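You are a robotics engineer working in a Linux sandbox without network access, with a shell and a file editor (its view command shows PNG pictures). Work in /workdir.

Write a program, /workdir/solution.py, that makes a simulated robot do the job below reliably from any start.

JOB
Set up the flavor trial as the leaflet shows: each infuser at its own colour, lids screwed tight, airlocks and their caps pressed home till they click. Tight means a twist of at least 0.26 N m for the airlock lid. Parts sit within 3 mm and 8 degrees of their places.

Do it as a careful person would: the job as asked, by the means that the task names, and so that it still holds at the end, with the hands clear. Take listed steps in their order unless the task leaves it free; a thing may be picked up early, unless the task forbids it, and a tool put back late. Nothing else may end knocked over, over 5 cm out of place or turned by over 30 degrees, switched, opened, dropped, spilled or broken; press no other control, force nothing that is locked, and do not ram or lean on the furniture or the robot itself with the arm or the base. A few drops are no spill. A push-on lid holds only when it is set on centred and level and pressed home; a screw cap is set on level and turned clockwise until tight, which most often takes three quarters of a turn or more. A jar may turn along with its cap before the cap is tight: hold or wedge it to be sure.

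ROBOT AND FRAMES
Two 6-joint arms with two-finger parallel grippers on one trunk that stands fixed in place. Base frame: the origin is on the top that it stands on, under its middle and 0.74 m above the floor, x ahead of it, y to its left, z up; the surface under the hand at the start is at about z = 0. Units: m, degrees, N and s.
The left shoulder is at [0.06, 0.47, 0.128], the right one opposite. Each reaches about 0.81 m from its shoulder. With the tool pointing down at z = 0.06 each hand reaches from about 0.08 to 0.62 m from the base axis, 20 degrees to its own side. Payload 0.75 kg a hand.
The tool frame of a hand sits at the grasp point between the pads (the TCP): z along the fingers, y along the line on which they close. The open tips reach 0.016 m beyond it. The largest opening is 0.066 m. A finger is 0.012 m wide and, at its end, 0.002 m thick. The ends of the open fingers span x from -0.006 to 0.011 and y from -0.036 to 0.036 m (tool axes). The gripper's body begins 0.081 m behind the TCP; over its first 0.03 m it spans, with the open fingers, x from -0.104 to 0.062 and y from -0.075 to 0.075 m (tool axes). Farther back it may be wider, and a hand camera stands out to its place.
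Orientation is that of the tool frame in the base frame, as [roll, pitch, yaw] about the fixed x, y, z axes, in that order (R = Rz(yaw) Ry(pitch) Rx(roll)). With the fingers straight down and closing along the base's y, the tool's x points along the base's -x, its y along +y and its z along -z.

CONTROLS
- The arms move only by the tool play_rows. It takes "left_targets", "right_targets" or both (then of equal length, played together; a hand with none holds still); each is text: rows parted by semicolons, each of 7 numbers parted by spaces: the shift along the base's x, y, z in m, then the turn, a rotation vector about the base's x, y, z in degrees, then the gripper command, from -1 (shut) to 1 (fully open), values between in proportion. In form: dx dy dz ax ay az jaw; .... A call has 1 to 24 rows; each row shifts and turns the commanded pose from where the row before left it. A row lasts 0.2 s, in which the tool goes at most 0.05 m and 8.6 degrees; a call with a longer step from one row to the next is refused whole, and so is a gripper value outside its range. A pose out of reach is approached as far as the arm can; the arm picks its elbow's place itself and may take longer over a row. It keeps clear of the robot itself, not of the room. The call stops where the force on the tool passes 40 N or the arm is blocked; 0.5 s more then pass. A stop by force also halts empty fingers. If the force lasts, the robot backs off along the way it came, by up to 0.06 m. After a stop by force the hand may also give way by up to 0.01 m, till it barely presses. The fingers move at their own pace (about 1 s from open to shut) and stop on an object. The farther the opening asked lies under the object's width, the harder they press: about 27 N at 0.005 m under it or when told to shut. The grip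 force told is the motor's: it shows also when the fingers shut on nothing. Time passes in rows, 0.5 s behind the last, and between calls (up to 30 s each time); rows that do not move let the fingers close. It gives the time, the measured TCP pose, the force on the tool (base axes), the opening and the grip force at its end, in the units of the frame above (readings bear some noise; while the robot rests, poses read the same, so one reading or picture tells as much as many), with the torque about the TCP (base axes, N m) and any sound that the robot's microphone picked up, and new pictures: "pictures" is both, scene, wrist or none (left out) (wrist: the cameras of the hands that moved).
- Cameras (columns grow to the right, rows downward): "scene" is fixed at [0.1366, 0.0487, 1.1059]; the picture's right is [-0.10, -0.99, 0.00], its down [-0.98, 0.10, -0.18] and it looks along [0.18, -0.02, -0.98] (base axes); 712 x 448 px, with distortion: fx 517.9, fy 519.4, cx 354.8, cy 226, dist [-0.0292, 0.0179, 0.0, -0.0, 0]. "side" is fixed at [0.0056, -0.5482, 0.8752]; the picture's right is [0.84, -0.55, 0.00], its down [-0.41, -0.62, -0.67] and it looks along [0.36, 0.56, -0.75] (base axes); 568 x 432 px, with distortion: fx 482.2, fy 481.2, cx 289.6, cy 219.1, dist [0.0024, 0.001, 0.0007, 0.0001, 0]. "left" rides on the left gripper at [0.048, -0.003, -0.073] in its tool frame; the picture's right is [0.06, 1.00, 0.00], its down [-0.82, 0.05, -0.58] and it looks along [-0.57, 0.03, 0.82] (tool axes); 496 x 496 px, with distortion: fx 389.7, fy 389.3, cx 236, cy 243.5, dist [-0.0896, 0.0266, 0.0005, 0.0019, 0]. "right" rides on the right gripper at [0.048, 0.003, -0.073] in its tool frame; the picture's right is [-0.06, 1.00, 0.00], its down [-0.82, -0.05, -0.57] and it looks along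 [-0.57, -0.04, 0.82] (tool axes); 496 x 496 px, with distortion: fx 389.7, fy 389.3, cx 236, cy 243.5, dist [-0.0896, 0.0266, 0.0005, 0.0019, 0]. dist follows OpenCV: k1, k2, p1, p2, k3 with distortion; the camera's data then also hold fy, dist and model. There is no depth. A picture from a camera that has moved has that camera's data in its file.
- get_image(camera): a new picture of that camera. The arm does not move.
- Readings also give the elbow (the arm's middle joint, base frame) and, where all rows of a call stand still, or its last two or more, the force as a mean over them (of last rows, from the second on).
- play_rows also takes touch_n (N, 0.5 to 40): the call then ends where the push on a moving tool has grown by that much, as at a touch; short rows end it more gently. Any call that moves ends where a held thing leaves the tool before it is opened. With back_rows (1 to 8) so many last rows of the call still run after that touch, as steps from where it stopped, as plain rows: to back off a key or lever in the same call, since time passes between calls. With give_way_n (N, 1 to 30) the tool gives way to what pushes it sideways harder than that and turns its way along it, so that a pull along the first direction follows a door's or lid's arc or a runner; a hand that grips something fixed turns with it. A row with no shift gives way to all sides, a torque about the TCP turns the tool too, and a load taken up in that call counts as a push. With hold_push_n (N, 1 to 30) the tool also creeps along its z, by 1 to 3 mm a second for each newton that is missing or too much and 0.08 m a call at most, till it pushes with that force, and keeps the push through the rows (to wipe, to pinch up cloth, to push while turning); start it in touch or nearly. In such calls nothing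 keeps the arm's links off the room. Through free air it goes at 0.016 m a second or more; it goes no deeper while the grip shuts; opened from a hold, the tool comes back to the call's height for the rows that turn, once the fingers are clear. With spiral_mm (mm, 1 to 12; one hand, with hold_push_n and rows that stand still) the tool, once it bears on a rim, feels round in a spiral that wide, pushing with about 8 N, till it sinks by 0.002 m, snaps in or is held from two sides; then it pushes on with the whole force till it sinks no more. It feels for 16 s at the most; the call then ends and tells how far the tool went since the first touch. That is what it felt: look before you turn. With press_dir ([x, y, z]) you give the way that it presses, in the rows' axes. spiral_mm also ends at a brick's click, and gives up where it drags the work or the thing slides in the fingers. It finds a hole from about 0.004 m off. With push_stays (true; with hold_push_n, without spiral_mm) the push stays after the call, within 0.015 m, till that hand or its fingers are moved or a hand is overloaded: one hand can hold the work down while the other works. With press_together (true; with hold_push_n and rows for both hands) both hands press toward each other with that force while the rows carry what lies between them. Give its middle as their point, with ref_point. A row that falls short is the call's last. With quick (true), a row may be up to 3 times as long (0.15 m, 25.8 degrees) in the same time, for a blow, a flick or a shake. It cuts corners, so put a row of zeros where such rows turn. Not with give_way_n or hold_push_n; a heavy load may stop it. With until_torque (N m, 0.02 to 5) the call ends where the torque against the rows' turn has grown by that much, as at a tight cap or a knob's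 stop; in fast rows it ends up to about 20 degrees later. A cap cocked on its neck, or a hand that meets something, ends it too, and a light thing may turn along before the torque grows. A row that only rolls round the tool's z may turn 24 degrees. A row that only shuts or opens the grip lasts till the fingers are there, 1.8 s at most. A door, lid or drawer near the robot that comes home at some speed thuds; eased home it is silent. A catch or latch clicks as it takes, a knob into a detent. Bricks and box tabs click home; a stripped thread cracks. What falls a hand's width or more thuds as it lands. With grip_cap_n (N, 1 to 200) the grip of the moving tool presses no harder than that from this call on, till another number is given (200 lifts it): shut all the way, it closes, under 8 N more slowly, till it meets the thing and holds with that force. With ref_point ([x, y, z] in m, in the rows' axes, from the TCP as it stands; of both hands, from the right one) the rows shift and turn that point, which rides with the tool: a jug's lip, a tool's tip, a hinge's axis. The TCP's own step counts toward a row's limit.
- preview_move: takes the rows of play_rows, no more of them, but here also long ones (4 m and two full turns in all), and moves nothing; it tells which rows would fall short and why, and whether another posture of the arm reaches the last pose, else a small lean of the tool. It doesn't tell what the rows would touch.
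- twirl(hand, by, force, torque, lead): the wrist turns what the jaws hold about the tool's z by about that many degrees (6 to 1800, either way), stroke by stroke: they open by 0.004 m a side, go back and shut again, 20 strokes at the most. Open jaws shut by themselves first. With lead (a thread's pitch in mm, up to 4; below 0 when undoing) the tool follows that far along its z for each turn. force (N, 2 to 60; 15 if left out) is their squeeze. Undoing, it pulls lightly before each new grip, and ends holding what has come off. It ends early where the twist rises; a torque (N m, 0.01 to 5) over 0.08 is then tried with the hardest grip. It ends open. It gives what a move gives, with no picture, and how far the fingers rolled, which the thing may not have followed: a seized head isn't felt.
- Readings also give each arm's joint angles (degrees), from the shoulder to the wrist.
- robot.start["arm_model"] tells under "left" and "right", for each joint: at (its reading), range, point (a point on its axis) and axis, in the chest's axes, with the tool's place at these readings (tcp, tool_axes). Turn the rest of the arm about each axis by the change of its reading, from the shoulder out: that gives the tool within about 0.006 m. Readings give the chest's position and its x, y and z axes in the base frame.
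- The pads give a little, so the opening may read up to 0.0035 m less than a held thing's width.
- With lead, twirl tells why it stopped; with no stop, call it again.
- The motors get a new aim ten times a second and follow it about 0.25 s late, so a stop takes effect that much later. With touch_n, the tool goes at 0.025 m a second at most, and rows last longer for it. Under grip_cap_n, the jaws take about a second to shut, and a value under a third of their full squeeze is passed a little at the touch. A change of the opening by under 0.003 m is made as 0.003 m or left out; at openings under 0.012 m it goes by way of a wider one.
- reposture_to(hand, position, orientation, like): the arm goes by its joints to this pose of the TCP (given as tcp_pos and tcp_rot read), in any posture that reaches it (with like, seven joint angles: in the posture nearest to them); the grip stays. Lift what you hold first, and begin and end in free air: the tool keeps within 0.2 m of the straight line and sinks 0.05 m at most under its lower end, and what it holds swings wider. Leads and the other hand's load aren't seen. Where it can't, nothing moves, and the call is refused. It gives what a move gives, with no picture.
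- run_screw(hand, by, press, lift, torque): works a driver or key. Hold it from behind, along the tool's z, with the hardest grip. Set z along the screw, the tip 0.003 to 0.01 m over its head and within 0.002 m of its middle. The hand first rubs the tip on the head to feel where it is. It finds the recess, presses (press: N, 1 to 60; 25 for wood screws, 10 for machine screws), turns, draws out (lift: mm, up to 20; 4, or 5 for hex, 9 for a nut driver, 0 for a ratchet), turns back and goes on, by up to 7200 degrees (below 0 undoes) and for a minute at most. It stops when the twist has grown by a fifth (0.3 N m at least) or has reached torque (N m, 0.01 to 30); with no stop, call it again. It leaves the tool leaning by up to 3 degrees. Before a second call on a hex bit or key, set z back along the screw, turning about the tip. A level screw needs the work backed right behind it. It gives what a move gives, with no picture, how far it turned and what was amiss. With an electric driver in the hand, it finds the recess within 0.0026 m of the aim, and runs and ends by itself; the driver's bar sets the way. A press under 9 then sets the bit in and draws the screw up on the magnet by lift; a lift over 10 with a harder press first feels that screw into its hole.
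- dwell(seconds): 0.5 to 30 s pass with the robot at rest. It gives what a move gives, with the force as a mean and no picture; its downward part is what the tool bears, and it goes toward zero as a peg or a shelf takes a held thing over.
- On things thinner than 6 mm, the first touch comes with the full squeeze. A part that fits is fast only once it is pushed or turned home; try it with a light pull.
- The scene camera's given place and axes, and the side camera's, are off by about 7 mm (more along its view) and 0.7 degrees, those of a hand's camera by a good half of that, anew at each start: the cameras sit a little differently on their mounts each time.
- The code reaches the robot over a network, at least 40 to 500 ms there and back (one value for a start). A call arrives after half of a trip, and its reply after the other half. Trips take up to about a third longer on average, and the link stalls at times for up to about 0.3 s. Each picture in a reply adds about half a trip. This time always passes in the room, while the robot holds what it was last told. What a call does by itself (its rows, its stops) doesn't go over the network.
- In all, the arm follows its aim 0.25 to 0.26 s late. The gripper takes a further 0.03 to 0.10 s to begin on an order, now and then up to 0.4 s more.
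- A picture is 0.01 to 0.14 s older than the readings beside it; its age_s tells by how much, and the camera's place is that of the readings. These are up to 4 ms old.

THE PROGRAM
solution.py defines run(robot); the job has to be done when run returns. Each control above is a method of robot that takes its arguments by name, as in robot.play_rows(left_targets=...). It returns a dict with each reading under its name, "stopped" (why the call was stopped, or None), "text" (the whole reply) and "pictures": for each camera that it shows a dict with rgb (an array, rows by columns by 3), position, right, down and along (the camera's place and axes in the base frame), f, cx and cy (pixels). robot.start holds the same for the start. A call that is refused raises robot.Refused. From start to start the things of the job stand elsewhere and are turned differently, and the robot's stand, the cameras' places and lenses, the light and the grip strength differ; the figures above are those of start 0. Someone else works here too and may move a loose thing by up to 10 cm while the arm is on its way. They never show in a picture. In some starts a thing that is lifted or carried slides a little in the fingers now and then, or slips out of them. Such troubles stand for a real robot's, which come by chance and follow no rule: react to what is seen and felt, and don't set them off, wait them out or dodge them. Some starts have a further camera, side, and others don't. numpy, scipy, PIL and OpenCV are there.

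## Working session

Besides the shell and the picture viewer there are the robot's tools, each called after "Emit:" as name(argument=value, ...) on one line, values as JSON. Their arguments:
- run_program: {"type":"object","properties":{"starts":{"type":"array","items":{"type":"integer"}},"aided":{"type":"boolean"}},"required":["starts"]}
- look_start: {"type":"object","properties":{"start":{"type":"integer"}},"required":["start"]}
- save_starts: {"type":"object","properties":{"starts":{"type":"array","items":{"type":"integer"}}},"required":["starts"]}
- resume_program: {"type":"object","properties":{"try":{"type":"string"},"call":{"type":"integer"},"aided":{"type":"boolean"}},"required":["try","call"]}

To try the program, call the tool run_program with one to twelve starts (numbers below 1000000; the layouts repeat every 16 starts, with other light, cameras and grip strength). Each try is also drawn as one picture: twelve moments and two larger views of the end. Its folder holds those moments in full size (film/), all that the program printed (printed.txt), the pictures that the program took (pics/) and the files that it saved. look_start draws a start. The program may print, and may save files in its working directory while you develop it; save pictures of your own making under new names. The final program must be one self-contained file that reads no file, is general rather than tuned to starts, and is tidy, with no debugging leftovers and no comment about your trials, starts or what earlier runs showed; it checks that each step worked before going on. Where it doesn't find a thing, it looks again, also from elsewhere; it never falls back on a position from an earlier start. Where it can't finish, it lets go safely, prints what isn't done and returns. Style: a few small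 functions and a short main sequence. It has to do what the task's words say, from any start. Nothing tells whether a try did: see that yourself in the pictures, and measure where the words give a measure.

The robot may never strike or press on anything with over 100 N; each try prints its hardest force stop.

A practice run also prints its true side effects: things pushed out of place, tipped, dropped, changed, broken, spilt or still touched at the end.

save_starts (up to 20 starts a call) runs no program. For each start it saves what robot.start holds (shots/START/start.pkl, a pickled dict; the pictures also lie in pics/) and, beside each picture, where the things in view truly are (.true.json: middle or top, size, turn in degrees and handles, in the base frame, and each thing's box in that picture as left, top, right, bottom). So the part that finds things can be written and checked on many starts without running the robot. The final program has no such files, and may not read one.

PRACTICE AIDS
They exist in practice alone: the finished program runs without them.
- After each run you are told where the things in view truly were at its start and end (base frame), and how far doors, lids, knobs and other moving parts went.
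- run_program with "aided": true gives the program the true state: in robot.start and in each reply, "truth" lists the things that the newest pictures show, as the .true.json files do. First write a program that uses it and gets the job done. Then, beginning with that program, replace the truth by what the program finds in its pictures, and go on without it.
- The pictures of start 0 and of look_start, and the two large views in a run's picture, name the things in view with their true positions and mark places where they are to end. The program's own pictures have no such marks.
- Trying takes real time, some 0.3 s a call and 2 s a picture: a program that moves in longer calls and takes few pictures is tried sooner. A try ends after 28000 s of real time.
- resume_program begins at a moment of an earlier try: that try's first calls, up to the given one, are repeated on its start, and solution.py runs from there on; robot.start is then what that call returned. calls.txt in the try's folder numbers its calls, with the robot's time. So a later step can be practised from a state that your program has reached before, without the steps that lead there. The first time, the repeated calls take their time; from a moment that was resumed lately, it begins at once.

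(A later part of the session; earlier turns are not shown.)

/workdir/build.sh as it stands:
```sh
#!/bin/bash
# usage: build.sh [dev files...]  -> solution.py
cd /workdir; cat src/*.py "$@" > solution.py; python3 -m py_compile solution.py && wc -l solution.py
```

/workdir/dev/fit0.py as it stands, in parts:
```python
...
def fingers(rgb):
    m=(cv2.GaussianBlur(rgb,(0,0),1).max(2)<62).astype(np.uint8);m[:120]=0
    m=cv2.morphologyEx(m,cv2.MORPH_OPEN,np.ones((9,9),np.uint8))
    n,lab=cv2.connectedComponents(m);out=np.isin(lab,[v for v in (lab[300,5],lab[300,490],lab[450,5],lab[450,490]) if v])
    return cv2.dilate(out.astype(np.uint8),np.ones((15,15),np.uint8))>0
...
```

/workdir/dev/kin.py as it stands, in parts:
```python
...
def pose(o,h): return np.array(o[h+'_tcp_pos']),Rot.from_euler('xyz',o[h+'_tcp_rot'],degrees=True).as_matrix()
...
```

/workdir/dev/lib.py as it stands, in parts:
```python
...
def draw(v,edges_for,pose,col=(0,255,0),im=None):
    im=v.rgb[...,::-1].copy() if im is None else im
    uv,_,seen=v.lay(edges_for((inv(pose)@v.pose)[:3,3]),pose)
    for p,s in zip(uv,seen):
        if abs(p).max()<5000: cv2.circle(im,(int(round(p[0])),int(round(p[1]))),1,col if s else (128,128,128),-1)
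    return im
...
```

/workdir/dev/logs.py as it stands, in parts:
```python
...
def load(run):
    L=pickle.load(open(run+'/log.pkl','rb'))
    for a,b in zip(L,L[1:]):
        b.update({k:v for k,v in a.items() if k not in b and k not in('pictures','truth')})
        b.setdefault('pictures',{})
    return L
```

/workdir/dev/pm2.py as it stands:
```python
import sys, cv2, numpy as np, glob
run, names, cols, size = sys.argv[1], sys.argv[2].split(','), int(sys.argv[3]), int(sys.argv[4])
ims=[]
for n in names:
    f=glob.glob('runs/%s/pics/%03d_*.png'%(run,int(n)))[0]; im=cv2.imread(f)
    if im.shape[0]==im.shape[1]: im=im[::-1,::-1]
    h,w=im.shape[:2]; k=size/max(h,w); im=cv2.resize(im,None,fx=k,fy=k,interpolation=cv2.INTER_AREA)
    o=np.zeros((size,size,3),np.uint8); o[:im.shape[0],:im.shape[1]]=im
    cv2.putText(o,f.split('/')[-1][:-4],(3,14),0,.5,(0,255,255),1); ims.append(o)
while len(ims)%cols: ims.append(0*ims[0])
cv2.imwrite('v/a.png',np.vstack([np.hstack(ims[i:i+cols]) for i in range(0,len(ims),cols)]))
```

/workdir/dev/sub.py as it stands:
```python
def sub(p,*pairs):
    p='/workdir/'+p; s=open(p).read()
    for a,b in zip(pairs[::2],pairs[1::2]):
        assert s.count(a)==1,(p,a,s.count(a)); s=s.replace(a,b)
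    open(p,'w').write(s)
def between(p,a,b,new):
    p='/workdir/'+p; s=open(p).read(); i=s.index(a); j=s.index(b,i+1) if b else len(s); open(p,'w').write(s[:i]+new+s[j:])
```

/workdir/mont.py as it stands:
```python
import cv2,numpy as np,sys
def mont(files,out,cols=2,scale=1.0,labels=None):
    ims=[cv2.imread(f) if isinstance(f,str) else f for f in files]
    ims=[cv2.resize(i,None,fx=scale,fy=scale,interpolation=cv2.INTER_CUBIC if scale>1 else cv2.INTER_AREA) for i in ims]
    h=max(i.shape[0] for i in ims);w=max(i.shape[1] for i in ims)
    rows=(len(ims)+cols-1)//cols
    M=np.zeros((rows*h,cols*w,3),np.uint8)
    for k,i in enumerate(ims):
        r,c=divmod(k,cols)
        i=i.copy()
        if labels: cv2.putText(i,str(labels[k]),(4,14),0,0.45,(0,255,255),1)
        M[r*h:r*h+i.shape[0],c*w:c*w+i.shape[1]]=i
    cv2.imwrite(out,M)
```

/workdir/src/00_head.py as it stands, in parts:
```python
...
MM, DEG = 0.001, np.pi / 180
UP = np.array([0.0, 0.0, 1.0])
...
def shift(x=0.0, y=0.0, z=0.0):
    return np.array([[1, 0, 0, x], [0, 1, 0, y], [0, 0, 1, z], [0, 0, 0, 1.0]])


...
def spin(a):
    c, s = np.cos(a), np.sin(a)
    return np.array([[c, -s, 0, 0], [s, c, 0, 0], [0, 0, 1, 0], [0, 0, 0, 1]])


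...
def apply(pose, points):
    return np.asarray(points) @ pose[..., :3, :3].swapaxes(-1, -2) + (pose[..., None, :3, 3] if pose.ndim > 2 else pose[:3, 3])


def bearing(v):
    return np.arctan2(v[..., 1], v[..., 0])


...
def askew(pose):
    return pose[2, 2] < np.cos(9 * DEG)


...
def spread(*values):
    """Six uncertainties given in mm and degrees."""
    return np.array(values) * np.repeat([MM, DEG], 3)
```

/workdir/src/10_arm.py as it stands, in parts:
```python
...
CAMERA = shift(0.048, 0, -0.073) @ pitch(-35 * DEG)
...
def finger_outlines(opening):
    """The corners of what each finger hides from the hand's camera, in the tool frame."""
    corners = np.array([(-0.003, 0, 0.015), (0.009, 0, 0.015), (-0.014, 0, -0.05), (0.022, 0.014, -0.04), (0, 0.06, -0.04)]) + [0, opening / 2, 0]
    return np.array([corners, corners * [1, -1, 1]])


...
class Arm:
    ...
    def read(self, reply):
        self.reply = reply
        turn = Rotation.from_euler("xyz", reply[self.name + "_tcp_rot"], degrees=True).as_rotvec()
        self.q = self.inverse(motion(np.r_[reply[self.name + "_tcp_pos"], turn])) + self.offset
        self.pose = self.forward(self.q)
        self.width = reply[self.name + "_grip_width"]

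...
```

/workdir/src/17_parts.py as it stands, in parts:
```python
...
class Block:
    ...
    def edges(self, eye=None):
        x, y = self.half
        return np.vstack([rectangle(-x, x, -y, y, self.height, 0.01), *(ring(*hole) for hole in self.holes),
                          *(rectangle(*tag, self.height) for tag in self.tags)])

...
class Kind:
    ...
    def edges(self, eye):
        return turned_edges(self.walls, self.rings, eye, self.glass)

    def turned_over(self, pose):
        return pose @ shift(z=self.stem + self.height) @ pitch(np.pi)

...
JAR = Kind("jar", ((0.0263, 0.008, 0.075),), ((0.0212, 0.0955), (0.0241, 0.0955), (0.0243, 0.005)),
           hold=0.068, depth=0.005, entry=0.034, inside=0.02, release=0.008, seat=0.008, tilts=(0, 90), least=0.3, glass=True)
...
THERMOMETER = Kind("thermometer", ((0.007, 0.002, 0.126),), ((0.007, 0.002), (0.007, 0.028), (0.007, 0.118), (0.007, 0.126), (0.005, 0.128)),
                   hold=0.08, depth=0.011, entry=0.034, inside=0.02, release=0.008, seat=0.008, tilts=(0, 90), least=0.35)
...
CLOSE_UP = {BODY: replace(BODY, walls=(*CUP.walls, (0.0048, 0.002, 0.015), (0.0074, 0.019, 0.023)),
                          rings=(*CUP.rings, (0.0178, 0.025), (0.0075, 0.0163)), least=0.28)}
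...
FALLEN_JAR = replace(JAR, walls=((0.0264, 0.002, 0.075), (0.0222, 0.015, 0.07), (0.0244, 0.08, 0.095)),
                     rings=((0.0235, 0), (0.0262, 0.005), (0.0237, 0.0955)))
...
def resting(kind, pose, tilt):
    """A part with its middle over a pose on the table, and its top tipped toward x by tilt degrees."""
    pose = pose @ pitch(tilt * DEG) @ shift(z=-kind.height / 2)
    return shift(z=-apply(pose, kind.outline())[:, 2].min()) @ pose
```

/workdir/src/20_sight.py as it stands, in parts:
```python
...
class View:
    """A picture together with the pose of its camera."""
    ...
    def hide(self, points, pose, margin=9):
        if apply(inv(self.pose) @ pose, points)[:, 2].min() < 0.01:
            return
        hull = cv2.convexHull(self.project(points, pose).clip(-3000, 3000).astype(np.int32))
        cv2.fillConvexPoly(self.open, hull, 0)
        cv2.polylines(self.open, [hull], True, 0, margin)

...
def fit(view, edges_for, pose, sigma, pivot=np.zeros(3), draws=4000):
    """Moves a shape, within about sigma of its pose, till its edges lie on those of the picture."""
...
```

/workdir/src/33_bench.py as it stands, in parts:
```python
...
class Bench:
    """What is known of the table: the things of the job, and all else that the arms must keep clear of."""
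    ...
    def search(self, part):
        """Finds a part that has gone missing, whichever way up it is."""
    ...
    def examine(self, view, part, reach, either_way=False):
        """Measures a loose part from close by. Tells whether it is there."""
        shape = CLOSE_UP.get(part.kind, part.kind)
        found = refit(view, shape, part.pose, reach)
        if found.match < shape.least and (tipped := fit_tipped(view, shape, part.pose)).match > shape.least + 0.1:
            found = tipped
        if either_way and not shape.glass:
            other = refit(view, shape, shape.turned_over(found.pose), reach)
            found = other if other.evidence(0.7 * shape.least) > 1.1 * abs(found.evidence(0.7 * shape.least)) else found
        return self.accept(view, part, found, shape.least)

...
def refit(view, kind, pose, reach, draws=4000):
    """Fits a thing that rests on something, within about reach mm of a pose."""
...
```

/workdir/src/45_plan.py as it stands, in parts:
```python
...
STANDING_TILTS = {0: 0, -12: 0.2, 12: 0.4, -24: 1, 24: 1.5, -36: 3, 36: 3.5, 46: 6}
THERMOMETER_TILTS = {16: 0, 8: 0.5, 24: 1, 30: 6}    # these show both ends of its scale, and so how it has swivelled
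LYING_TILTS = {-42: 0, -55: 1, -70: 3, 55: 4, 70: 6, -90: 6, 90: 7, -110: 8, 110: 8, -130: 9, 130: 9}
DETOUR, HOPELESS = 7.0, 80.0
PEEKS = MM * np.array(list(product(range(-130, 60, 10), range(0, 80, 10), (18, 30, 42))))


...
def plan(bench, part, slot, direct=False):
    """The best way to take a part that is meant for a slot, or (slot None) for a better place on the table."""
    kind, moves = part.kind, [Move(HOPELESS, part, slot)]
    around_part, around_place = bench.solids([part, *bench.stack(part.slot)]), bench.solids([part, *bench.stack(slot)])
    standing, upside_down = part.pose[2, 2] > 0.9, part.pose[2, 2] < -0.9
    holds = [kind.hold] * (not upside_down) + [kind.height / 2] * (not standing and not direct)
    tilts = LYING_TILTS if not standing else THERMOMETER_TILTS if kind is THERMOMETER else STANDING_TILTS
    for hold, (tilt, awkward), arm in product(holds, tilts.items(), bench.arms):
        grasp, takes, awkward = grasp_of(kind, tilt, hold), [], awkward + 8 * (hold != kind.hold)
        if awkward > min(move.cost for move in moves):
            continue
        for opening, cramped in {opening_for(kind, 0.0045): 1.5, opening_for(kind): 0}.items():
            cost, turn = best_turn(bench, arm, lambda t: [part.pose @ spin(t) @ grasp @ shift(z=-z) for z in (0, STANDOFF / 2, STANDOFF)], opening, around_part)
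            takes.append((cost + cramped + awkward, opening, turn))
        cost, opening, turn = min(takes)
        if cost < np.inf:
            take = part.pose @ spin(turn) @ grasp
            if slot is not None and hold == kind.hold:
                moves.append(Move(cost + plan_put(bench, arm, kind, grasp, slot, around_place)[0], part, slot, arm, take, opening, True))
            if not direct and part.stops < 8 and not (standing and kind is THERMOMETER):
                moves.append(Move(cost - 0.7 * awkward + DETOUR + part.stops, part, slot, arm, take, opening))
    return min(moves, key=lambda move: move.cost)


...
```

View /workdir/v/a.png

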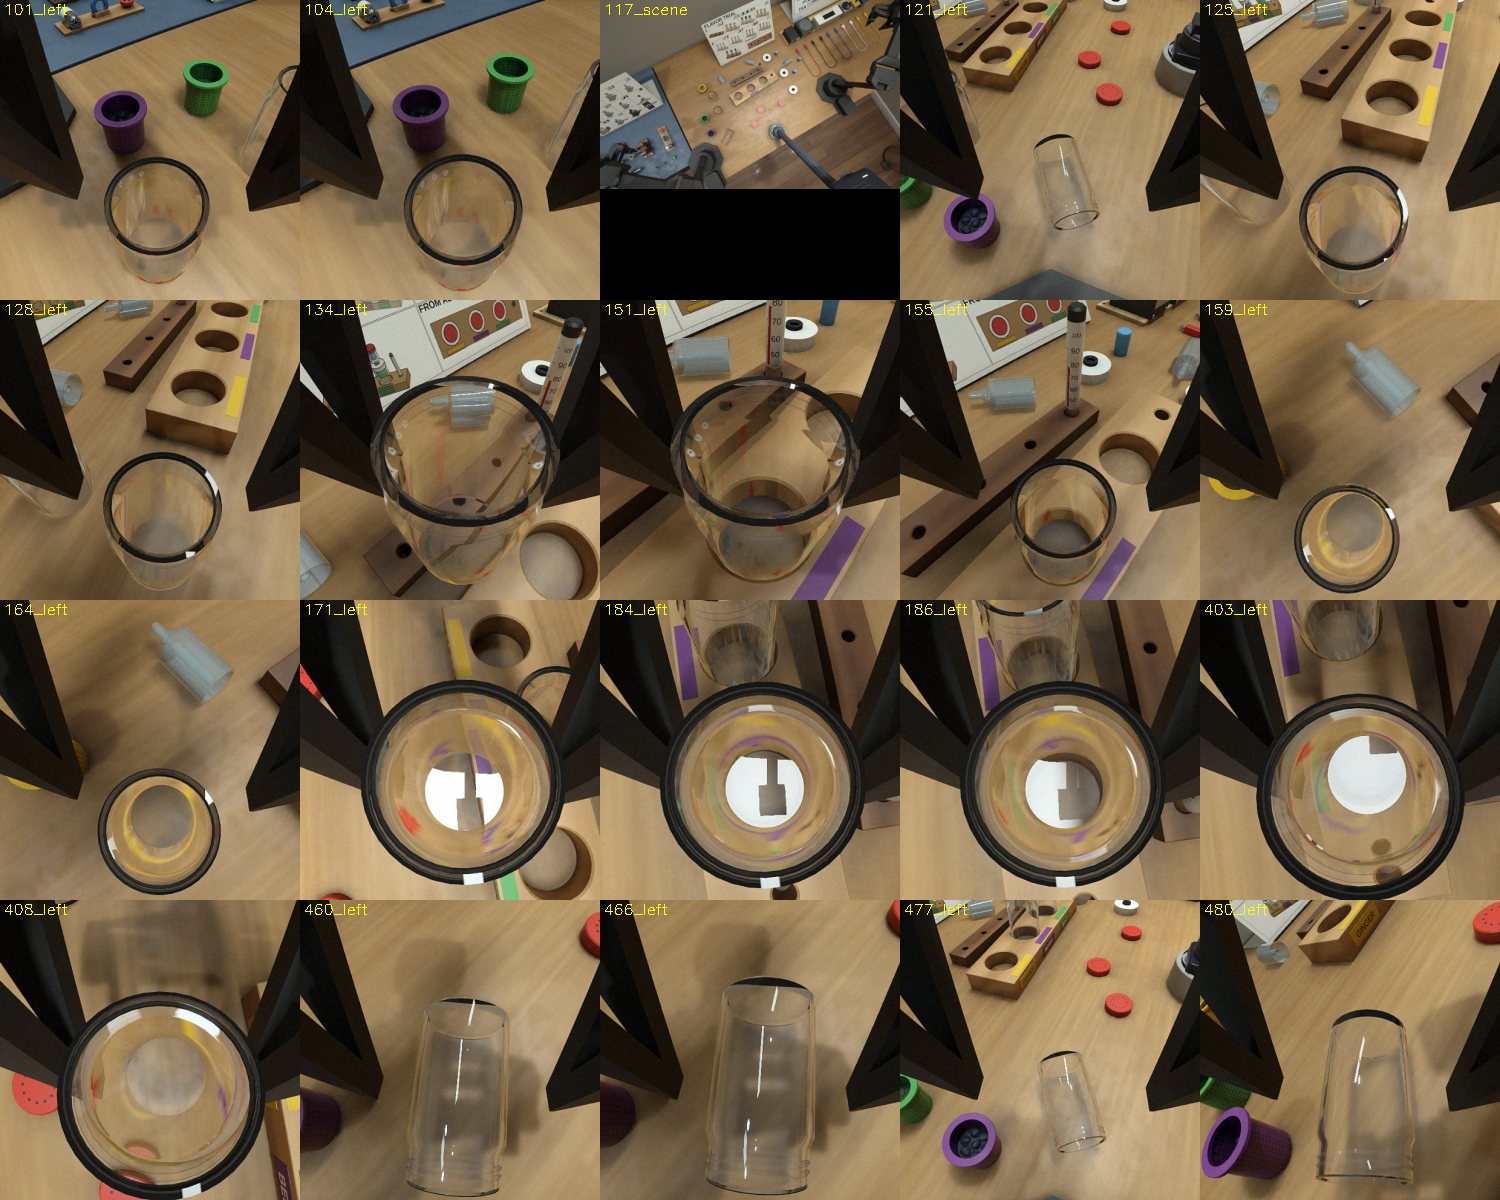

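```bash
cd /workdir && python3 dev/pm2.py 059_start305 483,494,497,500,511,534,547,563,584,587,591,612,615,618,640,643,658,676,679,682 5 300; cat dev/t44.py; cat dev/lib.py; cat runs/059_start305/pics/460_left.json
```

```text
import re,glob,sys,collections
for kind in ('jar','infuser','lid','airlock body','airlock bell','airlock cap','thermometer'):
    out=[]
    for f in sorted(glob.glob(f'runs/{sys.argv[1]}_*/dev.txt')):
        cur=None;n=0;o=''
        for l in open(f):
            if '=== advance' in l or 'END' in l:
                if n: o+=' %d'%n
                cur=l.split('advance ')[-1].rsplit(' t ',1)[0]; n=0
            if cur==kind and '] lower ->' in l: n+=1
        out.append(o.strip())
    print(kind,' | '.join(out))
import glob,pickle,json,sys
exec(''.join(open(f).read() for f in sorted(glob.glob('/workdir/src/*.py'))))
np.set_printoptions(suppress=True, precision=1, linewidth=220)
def load_fits(run):
    d=sorted(glob.glob(f'/workdir/runs/{run}*'))[0]; F=pickle.load(open(d+'/fits.pkl','rb'))
    for f in F: f['dir']=d
    return F
def view_of(f):
    p=pickle.load(open('%s/ov/%04d.pic'%(f['dir'],f['n']),'rb')); p['rgb']=cv2.imdecode(p['rgb'],1)
    v=View(p,f['cam']); v.open=cv2.imdecode(f['open'],0); return v
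def draw(v,edges_for,pose,col=(0,255,0),im=None):
    im=v.rgb[...,::-1].copy() if im is None else im
    uv,_,seen=v.lay(edges_for((inv(pose)@v.pose)[:3,3]),pose)
    for p,s in zip(uv,seen):
        if abs(p).max()<5000: cv2.circle(im,(int(round(p[0])),int(round(p[1]))),1,col if s else (128,128,128),-1)
    return im
class _R: pass
def bench_at(run, call):
    d=sorted(glob.glob(f'/workdir/runs/{run}*'))[0]; st=pickle.load(open(f'{d}/st/{call}.pkl','rb'))
    r=_R(); r.start=pickle.load(open('/workdir/shots/0/start.pkl','rb')); b=Bench(r)
    for a,x in zip(b.arms,st['arms']): vars(a).update(x,robot=r)
    vars(b).update(st['bench'],robot=r); b.clutter=b.clutter.astype(np.float32)
    for t,x in zip([b.holder,b.rack,*b.parts],st['things']): vars(t).update(x)
    return b
def pic_of(run,n):
    d=sorted(glob.glob(f'/workdir/runs/{run}*'))[0]; p=pickle.load(open('%s/ov/%04d.pic'%(d,n),'rb')); p['rgb']=cv2.imdecode(p['rgb'],1); return p
def load_drops(run='039'):
    D=[]
    for f in sorted(glob.glob(f'/workdir/runs/{run}_start*/drops.pkl')):
        for d in pickle.load(open(f,'rb')): d['s']=int(f.split('start')[1].split('/')[0]); D.append(d)
    return D
def kept(p):
    v=View(dict(p,rgb=cv2.imdecode(p['rgb'],1)),p['cam']); v.open=cv2.imdecode(p['open'],0); return v
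KINDS={k.name:k for k in (HOLDER,RACK,*ORDER)}
sys.path.insert(0,'/workdir')
from mont import mont
def crop(im,c,r): c=np.array(c).astype(int)+400; return cv2.copyMakeBorder(im,400,400,400,400,0)[c[1]-r:c[1]+r,c[0]-r:c[0]+r].copy()
{"position": [0.0987, 0.2911, 0.1699], "right": [0.7143, 0.6982, -0.047], "down": [0.6812, -0.6785, 0.275], "along": [0.1602, -0.2285, -0.9602], "f": 389.7, "cx": 236.0, "cy": 243.5, "fy": 389.3, "dist": [-0.0896, 0.0266, 0.0005, 0.0019, 0], "model": "radial", "age_s": 0.09}
```

View /workdir/v/a.png

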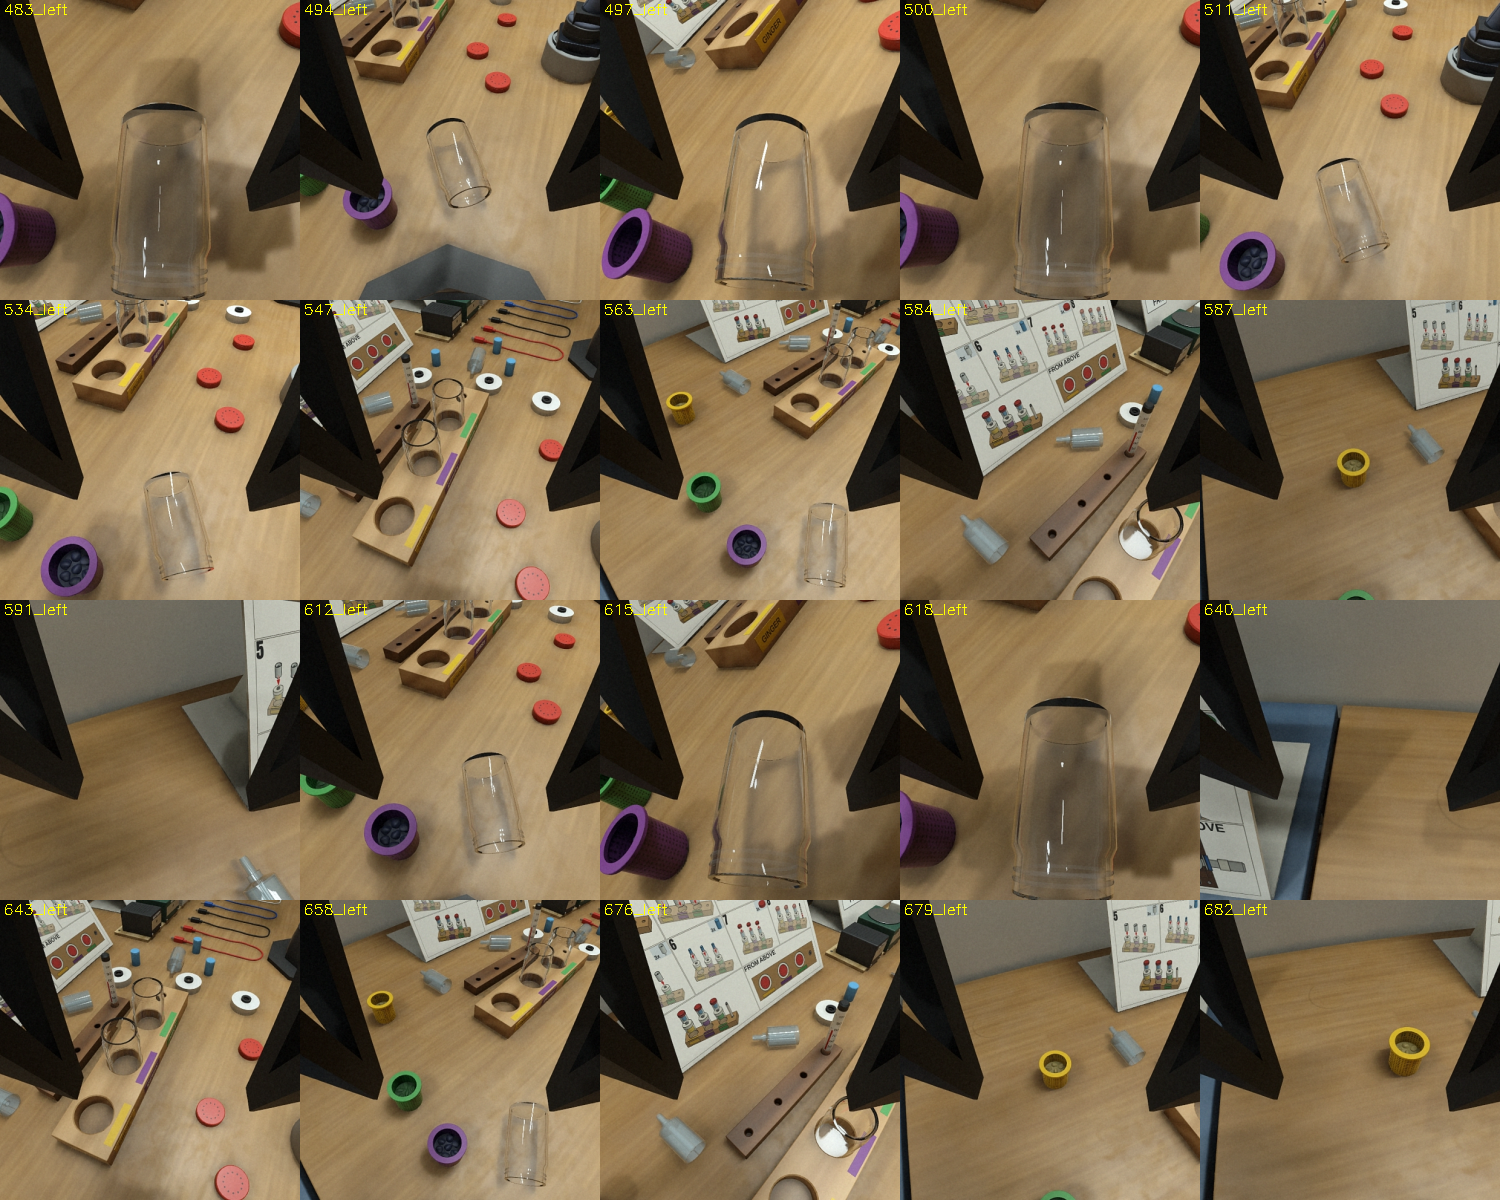

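```bash
cd /workdir && cat > dev/t90.py <<'E'
exec(open('/workdir/dev/lib.py').read())
def pic(n):
    f=glob.glob('runs/059_start305/pics/%03d_*.png'%n)[0]; p=json.load(open(f[:-4]+'.json')); p['rgb']=cv2.imread(f)[...,::-1].copy(); return p
ims=[]
for n in (460,466,480,483,497,500,615,618):
    v=View(pic(n)); tool=v.pose@inv(CAMERA)
    for fg in finger_outlines(.066): v.hide(fg,tool)
    best=None
    for yaw in (115,125,135):
        g=resting(JAR,shift(.121,.281)@spin(yaw*DEG),90)
        f=fit(v,FALLEN_JAR.edges,g,spread(6,10,10,6,4,.01),UP*.048)
        if best is None or f.match>best.match: best=f
    r=[refit(v,s,best.pose,3) for s in (FALLEN_JAR,JAR)]; o=[refit(v,s,s.turned_over(best.pose),3) for s in (FALLEN_JAR,JAR)]
    print(n,'faint %.3f'%v.faint,'mid',(apply(best.pose,UP*.048)*1000),'yaw %.0f'%(bearing(best.pose[:3,2])/DEG),'fallen %.2f/%.2f jar %.2f/%.2f | over %.2f %.2f'%(r[0].match,r[0].seen,r[1].match,r[1].seen,o[0].match,o[1].match))
    ims.append(draw(v,JAR.edges,r[1].pose,(0,0,255),draw(v,FALLEN_JAR.edges,r[0].pose))[::-1,::-1])
cv2.imwrite('v/a.png',cv2.resize(np.vstack([np.hstack(ims[:4]),np.hstack(ims[4:])]),None,fx=.8,fy=.8,interpolation=cv2.INTER_AREA))
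E
timeout 500 python3 dev/t90.py; grep -h "fit examine jar.*tilt \(8\|9\)[0-9]\." runs/0[45]*/dev.txt | wc -l; grep -c "fit examine jar.*tilt \(8\|9\)[0-9]\." runs/0[45]*/dev.txt | grep -v ":0"
```

```text
460 faint 0.034 mid [103.5 271.1  28.4] yaw 129 fallen 0.32/0.81 jar 0.32/0.59 | over 0.36 0.28
466 faint 0.035 mid [104.6 275.4  36.3] yaw 130 fallen 0.32/0.83 jar 0.37/0.62 | over 0.31 0.29
480 faint 0.041 mid [ 98.1 290.   25.8] yaw 130 fallen 0.30/0.79 jar 0.35/0.56 | over 0.27 0.24
483 faint 0.035 mid [100.2 278.3  29.7] yaw 130 fallen 0.26/0.81 jar 0.36/0.62 | over 0.30 0.25
497 faint 0.041 mid [ 96.8 289.8  25.9] yaw 132 fallen 0.32/0.78 jar 0.34/0.58 | over 0.30 0.23
500 faint 0.035 mid [ 99.2 279.5  31.7] yaw 130 fallen 0.27/0.80 jar 0.33/0.58 | over 0.27 0.26
615 faint 0.042 mid [ 96.9 290.2  25.9] yaw 131 fallen 0.31/0.81 jar 0.36/0.61 | over 0.28 0.26
618 faint 0.036 mid [ 99.7 279.7  31.8] yaw 130 fallen 0.27/0.80 jar 0.36/0.60 | over 0.32 0.26
135
runs/040_start54/dev.txt:5
runs/048_start106/dev.txt:1
runs/049_start115/dev.txt:6
runs/050_start130/dev.txt:3
runs/051_start149/dev.txt:3
runs/051_start154/dev.txt:3
runs/051_start155/dev.txt:13
runs/052_start165/dev.txt:3
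runs/053_start176/dev.txt:8
runs/053_start177/dev.txt:2
runs/053_start178/dev.txt:6
runs/053_start179/dev.txt:8
runs/053_start181/dev.txt:4
runs/053_start182/dev.txt:6
runs/053_start183/dev.txt:6
runs/053_start185/dev.txt:6
runs/053_start187/dev.txt:5
runs/053_start188/dev.txt:2
runs/054_start176/dev.txt:4
runs/054_start177/dev.txt:4
runs/054_start178/dev.txt:4
runs/054_start179/dev.txt:4
runs/054_start181/dev.txt:4
runs/054_start182/dev.txt:6
runs/054_start183/dev.txt:4
runs/054_start185/dev.txt:5
runs/054_start187/dev.txt:4
runs/054_start188/dev.txt:4
runs/057_start238/dev.txt:2
```

View /workdir/v/a.png

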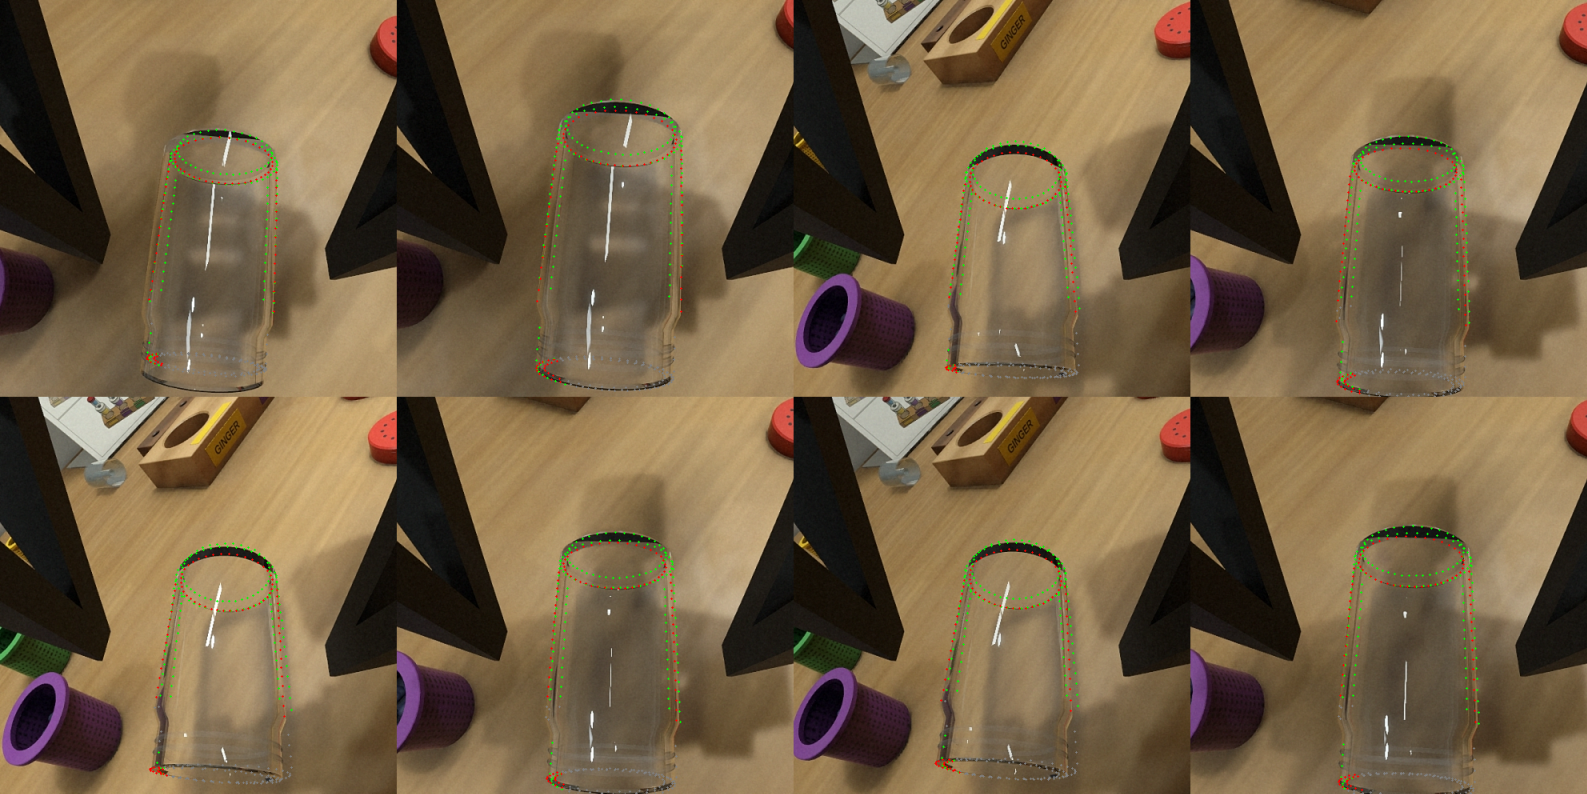

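```bash
cd /workdir && python3 - <<'E'
exec(open('/workdir/dev/sub.py').read())
sub('dev/t90.py', "tool=v.pose@inv(CAMERA)", "tool=v.pose@inv(MOUNT)", "ims=[]", "ims=[]; r_=_R(); r_.start=pickle.load(open('/workdir/shots/0/start.pkl','rb')); MOUNT=Bench(r_).arms[0].mount")
E
timeout 500 python3 dev/t90.py; grep -h "fit examine jar.*tilt \(8\|9\)[0-9]\." runs/0[45]*/dev.txt | awk '{print $5}' | sort | tr '\n' ' '; echo; grep -h "fit examine jar.*tilt [0-9]\." runs/05[5-7]*/dev.txt | awk '{print $5}' | sort | head -20 | tr '\n' ' '
```

```text
460 faint 0.034 mid [103.  274.7  36.2] yaw 129 fallen 0.32/1.00 jar 0.32/1.00 | over 0.26 0.29
466 faint 0.035 mid [104.6 275.3  36.1] yaw 130 fallen 0.32/1.00 jar 0.31/1.00 | over 0.23 0.28
480 faint 0.041 mid [ 99.9 289.8  23. ] yaw 128 fallen 0.31/1.00 jar 0.41/1.00 | over 0.27 0.28
483 faint 0.035 mid [100.7 278.6  35.2] yaw 129 fallen 0.28/0.96 jar 0.29/0.93 | over 0.22 0.23
497 faint 0.041 mid [100.2 289.7  21.9] yaw 128 fallen 0.28/1.00 jar 0.45/1.00 | over 0.27 0.29
500 faint 0.035 mid [ 99.4 279.4  31.6] yaw 130 fallen 0.25/0.95 jar 0.28/0.96 | over 0.19 0.23
615 faint 0.042 mid [103.5 290.9  18.7] yaw 126 fallen 0.28/1.00 jar 0.41/1.00 | over 0.27 0.29
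618 faint 0.036 mid [102.6 275.1  24.6] yaw 129 fallen 0.25/1.00 jar 0.32/1.00 | over 0.23 0.26
0.09/0.74 0.10/1.00 0.13/0.86 0.13/0.92 0.13/0.93 0.14/0.98 0.16/1.00 0.18/1.00 0.18/1.00 0.19/1.00 0.20/0.94 0.20/1.00 0.22/1.00 0.23/1.00 0.24/1.00 0.29/0.63 0.31/1.00 0.32/0.62 0.32/0.62 0.37/0.66 0.37/0.96 0.37/1.00 0.37/1.00 0.37/1.00 0.38/0.98 0.38/1.00 0.38/1.00 0.38/1.00 0.39/0.83 0.39/0.92 0.39/1.00 0.39/1.00 0.39/1.00 0.39/1.00 0.40/0.88 0.40/1.00 0.41/0.66 0.41/0.96 0.41/1.00 0.42/0.91 0.42/0.98 0.42/1.00 0.42/1.00 0.42/1.00 0.42/1.00 0.42/1.00 0.42/1.00 0.42/1.00 0.42/1.00 0.43/0.96 0.43/1.00 0.44/0.77 0.44/0.91 0.44/0.95 0.44/0.97 0.44/1.00 0.45/1.00 0.45/1.00 0.45/1.00 0.46/0.66 0.46/0.67 0.46/0.97 0.46/0.97 0.46/1.00 0.46/1.00 0.46/1.00 0.46/1.00 0.46/1.00 0.47/1.00 0.47/1.00 0.47/1.00 0.48/0.66 0.49/0.88 0.49/0.91 0.50/1.00 0.50/1.00 0.51/0.66 0.51/0.95 0.51/0.97 0.51/1.00 0.51/1.00 0.51/1.00 0.51/1.00 0.51/1.00 0.51/1.00 0.52/0.66 0.52/0.88 0.52/0.95 0.52/0.95 0.52/0.97 0.52/1.00 0.52/1.00 0.52/1.00 0.53/0.86 0.53/0.92 0.53/1.00 0.53/1.00 0.53/1.00 0.53/1.00 0.53/1.00 0.53/1.00 0.54/0.90 0.54/0.95 0.54/1.00 0.54/1.00 0.54/1.00 0.54/1.00 0.54/1.00 0.54/1.00 0.54/1.00 0.54/1.00 0.55/1.00 0.55/1.00 0.55/1.00 0.55/1.00 0.55/1.00 0.56/0.90 0.56/0.95 0.56/1.00 0.56/1.00 0.56/1.00 0.56/1.00 0.56/1.00 0.56/1.00 0.57/0.97 0.57/1.00 0.58/0.97 0.58/0.98 0.59/0.96 0.59/0.97 0.59/1.00 0.59/1.00 0.60/0.95 0.61/1.00 0.63/0.95 
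0.03/1.00 0.03/1.00 0.04/1.00 0.10/1.00 0.11/0.74 0.12/1.00 0.12/1.00 0.44/1.00 0.45/0.84 0.46/0.85 0.46/0.88 0.46/0.89 0.46/0.97 0.46/1.00 0.46/1.00 0.47/0.88 0.47/0.88 0.47/1.00 0.47/1.00 0.47/1.00 
```

```bash
cd /workdir && cat > dev/t91.py <<'E'
import re,glob,sys,collections
S=collections.defaultdict(list)
for f in sorted(glob.glob('runs/04[89]_*/dev.txt')+glob.glob('runs/05[0-7]_*/dev.txt')):
    cur=None;n=0;bad=''
    for l in list(open(f))+['=== advance']:
        if '=== advance' in l or 'pick_up ->' in l:
            if cur and n: S[cur].append(str(n)+bad)
            cur=None;n=0;bad=''
        m=re.search(r'pick_up -> (.*?) (left|right) slot \d tilt (-?\d+)',l)
        if m: cur=(m[1],int(round(int(m[3])/6)*6))
        if '] lower ->' in l: n+=1
        if 'MISHAP' in l and 'slipped' not in l: bad='!'
for k in sorted(S): 
    c=collections.Counter(S[k]); print(k,len(S[k]),dict(sorted(c.items(),key=lambda x:int(x[0].strip('!')))))
E
python3 dev/t91.py
```

```text
('airlock bell', -72) 1 {'18!': 1}
('airlock bell', -66) 1 {'1': 1}
('airlock bell', -54) 3 {'1': 2, '18!': 1}
('airlock bell', -42) 2 {'1': 1, '18!': 1}
('airlock bell', -36) 16 {'1': 16}
('airlock bell', -24) 78 {'1': 78}
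('airlock bell', -12) 48 {'1': 47, '18!': 1}
('airlock bell', 0) 41 {'1': 32, '18!': 9}
('airlock bell', 12) 33 {'1': 33}
('airlock bell', 24) 1 {'1': 1}
('airlock bell', 36) 26 {'1': 25, '2': 1}
('airlock bell', 48) 9 {'1': 9}
('airlock bell', 54) 2 {'1': 2}
('airlock body', -90) 18 {'1': 9, '5': 3, '13': 1, '18': 3, '18!': 2}
('airlock body', -72) 49 {'1': 44, '2': 4, '5': 1}
('airlock body', -60) 6 {'1': 6}
('airlock body', -54) 68 {'1': 61, '2': 7}
('airlock body', -42) 113 {'1': 110, '2': 3}
('airlock body', 54) 1 {'1': 1}
('airlock cap', -24) 4 {'1': 4}
('airlock cap', -12) 125 {'1': 85, '2': 19, '3': 7, '4': 6, '5': 1, '6': 2, '7': 1, '18!': 4}
('airlock cap', 0) 111 {'1': 89, '2!': 2, '2': 12, '3': 5, '4': 2, '5': 1}
('airlock cap', 12) 16 {'1': 10, '2': 2, '3': 1, '18!': 3}
('infuser', -42) 3 {'1': 2, '18!': 1}
('infuser', -24) 62 {'1': 55, '2': 2, '3': 1, '5': 1, '18!': 3}
('infuser', -12) 139 {'1': 133, '3': 2, '18!': 4}
('infuser', 0) 50 {'1': 46, '18!': 4}
('infuser', 12) 26 {'1': 23, '16!': 1, '18!': 2}
('infuser', 24) 1 {'2': 1}
('jar', -60) 1 {'1': 1}
('jar', -54) 11 {'1': 6, '2': 1, '3': 1, '5': 1, '11': 1, '18': 1}
('jar', -42) 30 {'1': 26, '2': 1, '3': 1, '4': 1, '9': 1}
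('jar', -24) 14 {'1': 9, '3': 3, '4': 1, '6': 1}
('jar', -12) 45 {'1': 30, '2': 3, '3': 5, '4': 4, '5': 1, '6': 2}
('jar', 0) 184 {'1': 137, '2': 32, '3': 3, '4': 3, '5': 7, '7': 1, '11!': 1}
('jar', 12) 32 {'1': 20, '2': 4, '4': 1, '5': 5, '7': 1, '8': 1}
('jar', 24) 9 {'1': 2, '2': 4, '5': 3}
('lid', -42) 4 {'1': 4}
('lid', -24) 17 {'1': 17}
('lid', -12) 25 {'1': 25}
('lid', 0) 86 {'1': 84, '2!': 1, '2': 1}
('lid', 12) 48 {'1': 40, '1!': 1, '2': 5, '3': 2}
('lid', 24) 48 {'1': 38, '2': 5, '3': 3, '3!': 1, '5': 1}
('lid', 36) 37 {'1': 22, '1!': 1, '2': 10, '5': 1, '8': 1, '10!': 1, '18!': 1}
('thermometer', -72) 2 {'1': 1, '5': 1}
('thermometer', -54) 1 {'1': 1}
('thermometer', -42) 1 {'1': 1}
('thermometer', -24) 18 {'1': 13, '2': 1, '3': 1, '4': 1, '5': 1, '9': 1}
('thermometer', -12) 8 {'1': 7, '2': 1}
('thermometer', 0) 9 {'1': 8, '14': 1}
('thermometer', 12) 24 {'1': 23, '4': 1}
('thermometer', 24) 11 {'1': 8, '9': 2, '34!': 1}
('thermometer', 36) 1 {'2': 1}
```

```bash
cd /workdir && python3 - <<'E'
exec(open('/workdir/dev/sub.py').read())
sub('src/45_plan.py', """THERMOMETER_TILTS = {16: 0, 8: 0.5, 24: 1, 30: 6}    # these show both ends of its scale, and so how it has swivelled
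LYING_TILTS = {-42: 0, -55: 1, -70: 3, 55: 4, 70: 6, -90: 6, 90: 7, -110: 8, 110: 8, -130: 9, 130: 9}
""", """LYING_TILTS = {-42: 0, -55: 1, -70: 3, 55: 4, 70: 6, -90: 6, 90: 7, -110: 8, 110: 8, -130: 9, 130: 9}
# The camera has to see a long part from the side to tell how it has swivelled in the fingers.
LONG_TILTS = {JAR: {0: 0, -12: 0.2, 12: 0.4, -24: 1.5, 24: 1.5, 36: 3.5, 46: 6}, THERMOMETER: {16: 0, 8: 0.5, 24: 1, 30: 6}}
""", "    tilts = LYING_TILTS if not standing else THERMOMETER_TILTS if kind is THERMOMETER else STANDING_TILTS\n", "    tilts = LONG_TILTS.get(kind, STANDING_TILTS) if standing else LYING_TILTS\n")
sub('src/33_bench.py', """        \"\"\"Measures a loose part from close by. Tells whether it is there.\"\"\"
        shape = CLOSE_UP.get(part.kind, part.kind)
""", """        \"\"\"Measures a loose part from close by. Tells whether it is there. Glass on its side shows only faint edges.\"\"\"
        shape = CLOSE_UP.get(part.kind, part.kind)
        if shape.glass and askew(part.pose):
            shape = replace(shape, least=0.75 * shape.least)
""")
E
grep -n "THERMOMETER_TILTS" -r src dev/*.py | head; grep -h -B1 "fit examine jar 0.\(0\|1\|2\)[0-9]/.*tilt \(8\|9\)[0-9]\." runs/0[45]*/dev.txt | cut -c1-130 | head -50
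```

```text
[194] pick_up jar left slot 2 tilt -70 head -13 open 66 cost 8.8 turn False at [247.3 -11.1  26.4]
[197]   fit examine jar 0.10/1.00 moved [  3.2 -14.4   0.4] tilt 96.0 | err [ 26.5 -13.5  -0.2] tilt 90
--
[154]    TEXT ["left hand out of reach, approached as far as the arm can: row 1 (row 1: the arm would meet the robot's body; short
[155]   fit examine jar 0.09/0.74 moved [-4.6  1.2 -0. ] tilt 90.1
--
[184] pick_up jar right slot 2 tilt -42 head -75 open 66 cost 2.0 turn True at [ 256.1 -525.    26.3]
[190]   fit examine jar 0.20/1.00 moved [11.1  6.3 -4.3] tilt 80.9
--
[200] pick_up jar right slot 2 tilt -42 head -80 open 66 cost 2.0 turn True at [ 256.1 -523.2   26.6]
[203]   fit examine jar 0.18/1.00 moved [ 8.   6.8 -3.2] tilt 81.4
--
[213] pick_up jar right slot 2 tilt -42 head -72 open 66 cost 2.0 turn True at [ 252.3 -523.1   28.4]
[216]   fit examine jar 0.20/0.94 moved [15.  10.3 -2.5] tilt 80.2
--
[250]   fit examine jar 0.47/1.00 moved [ 5.6 -2.2  1.3] tilt 86.8
[253]   fit examine jar 0.23/1.00 moved [-4.7  1.5 -0.3] tilt 89.4
[253]   fit examine jar 0.24/1.00 moved [-4.6  2.9 -0.4] tilt 88.2
--
[275] pick_up jar right slot 2 tilt -42 head 73 open 66 cost 2.0 turn True at [ 336.4 -424.6   25.6]
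[278]   fit examine jar 0.13/0.92 moved [12. -8. -3.] tilt 83.8
[278]   fit examine jar 0.13/0.93 moved [ 3.4 -5.1 -1.2] tilt 94.3
--
[384]   fit examine jar 0.32/0.62 moved [3.7 7.5 0.7] tilt 81.2
[388]   fit examine jar 0.22/1.00 moved [ 2.8  8.9 -1.3] tilt 86.4
[388]   fit examine jar 0.19/1.00 moved [1.4 6.1 7.8] tilt 86.0
--
[410] pick_up jar right slot 2 tilt -42 head 64 open 66 cost 2.0 turn True at [ 340.7 -424.4   26.4]
[413]   fit examine jar 0.13/0.86 moved [  3.  -12.4  -2. ] tilt 86.3
[413]   fit examine jar 0.14/0.98 moved [ 2.9 -3.3 -4.2] tilt 94.9
--
[423] pick_up jar right slot 2 tilt -42 head 65 open 66 cost 2.1 turn True at [ 366.3 -366.3   26. ]
[426]   fit examine jar 0.16/1.00 moved [7.8 2.5 0.7] tilt 92.7
[426]   fit examine jar 0.18/1.00 moved [ 5.5 -3.1 -0. ] tilt 91.4
--
[163] pick_up jar left slot 1 tilt 110 head -52 open 66 cost 11.2 turn False at [497.2 154.   26.3]
[166]   fit examine jar 0.29/0.63 moved [-0.4  8.1  0. ] tilt 89.7 | err [-5.1 -0.9 -0.7] tilt 90
```

```bash
cd /workdir && python3 - <<'E'
exec(open('/workdir/dev/sub.py').read())
sub('src/33_bench.py', """ Tells whether it is there. Glass on its side shows only faint edges.\"\"\"
        shape = CLOSE_UP.get(part.kind, part.kind)
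        if shape.glass and askew(part.pose):
            shape = replace(shape, least=0.75 * shape.least)
""", """ Tells whether it is there. A jar on its side shows only faint edges.\"\"\"
        shape = replace(JAR, least=0.25) if part.kind is JAR and askew(part.pose) else CLOSE_UP.get(part.kind, part.kind)
""")
E
cat dev/cfg.json; ./build.sh dev/log.py
```

```text
{"mishaps":14}
1642 solution.py
```

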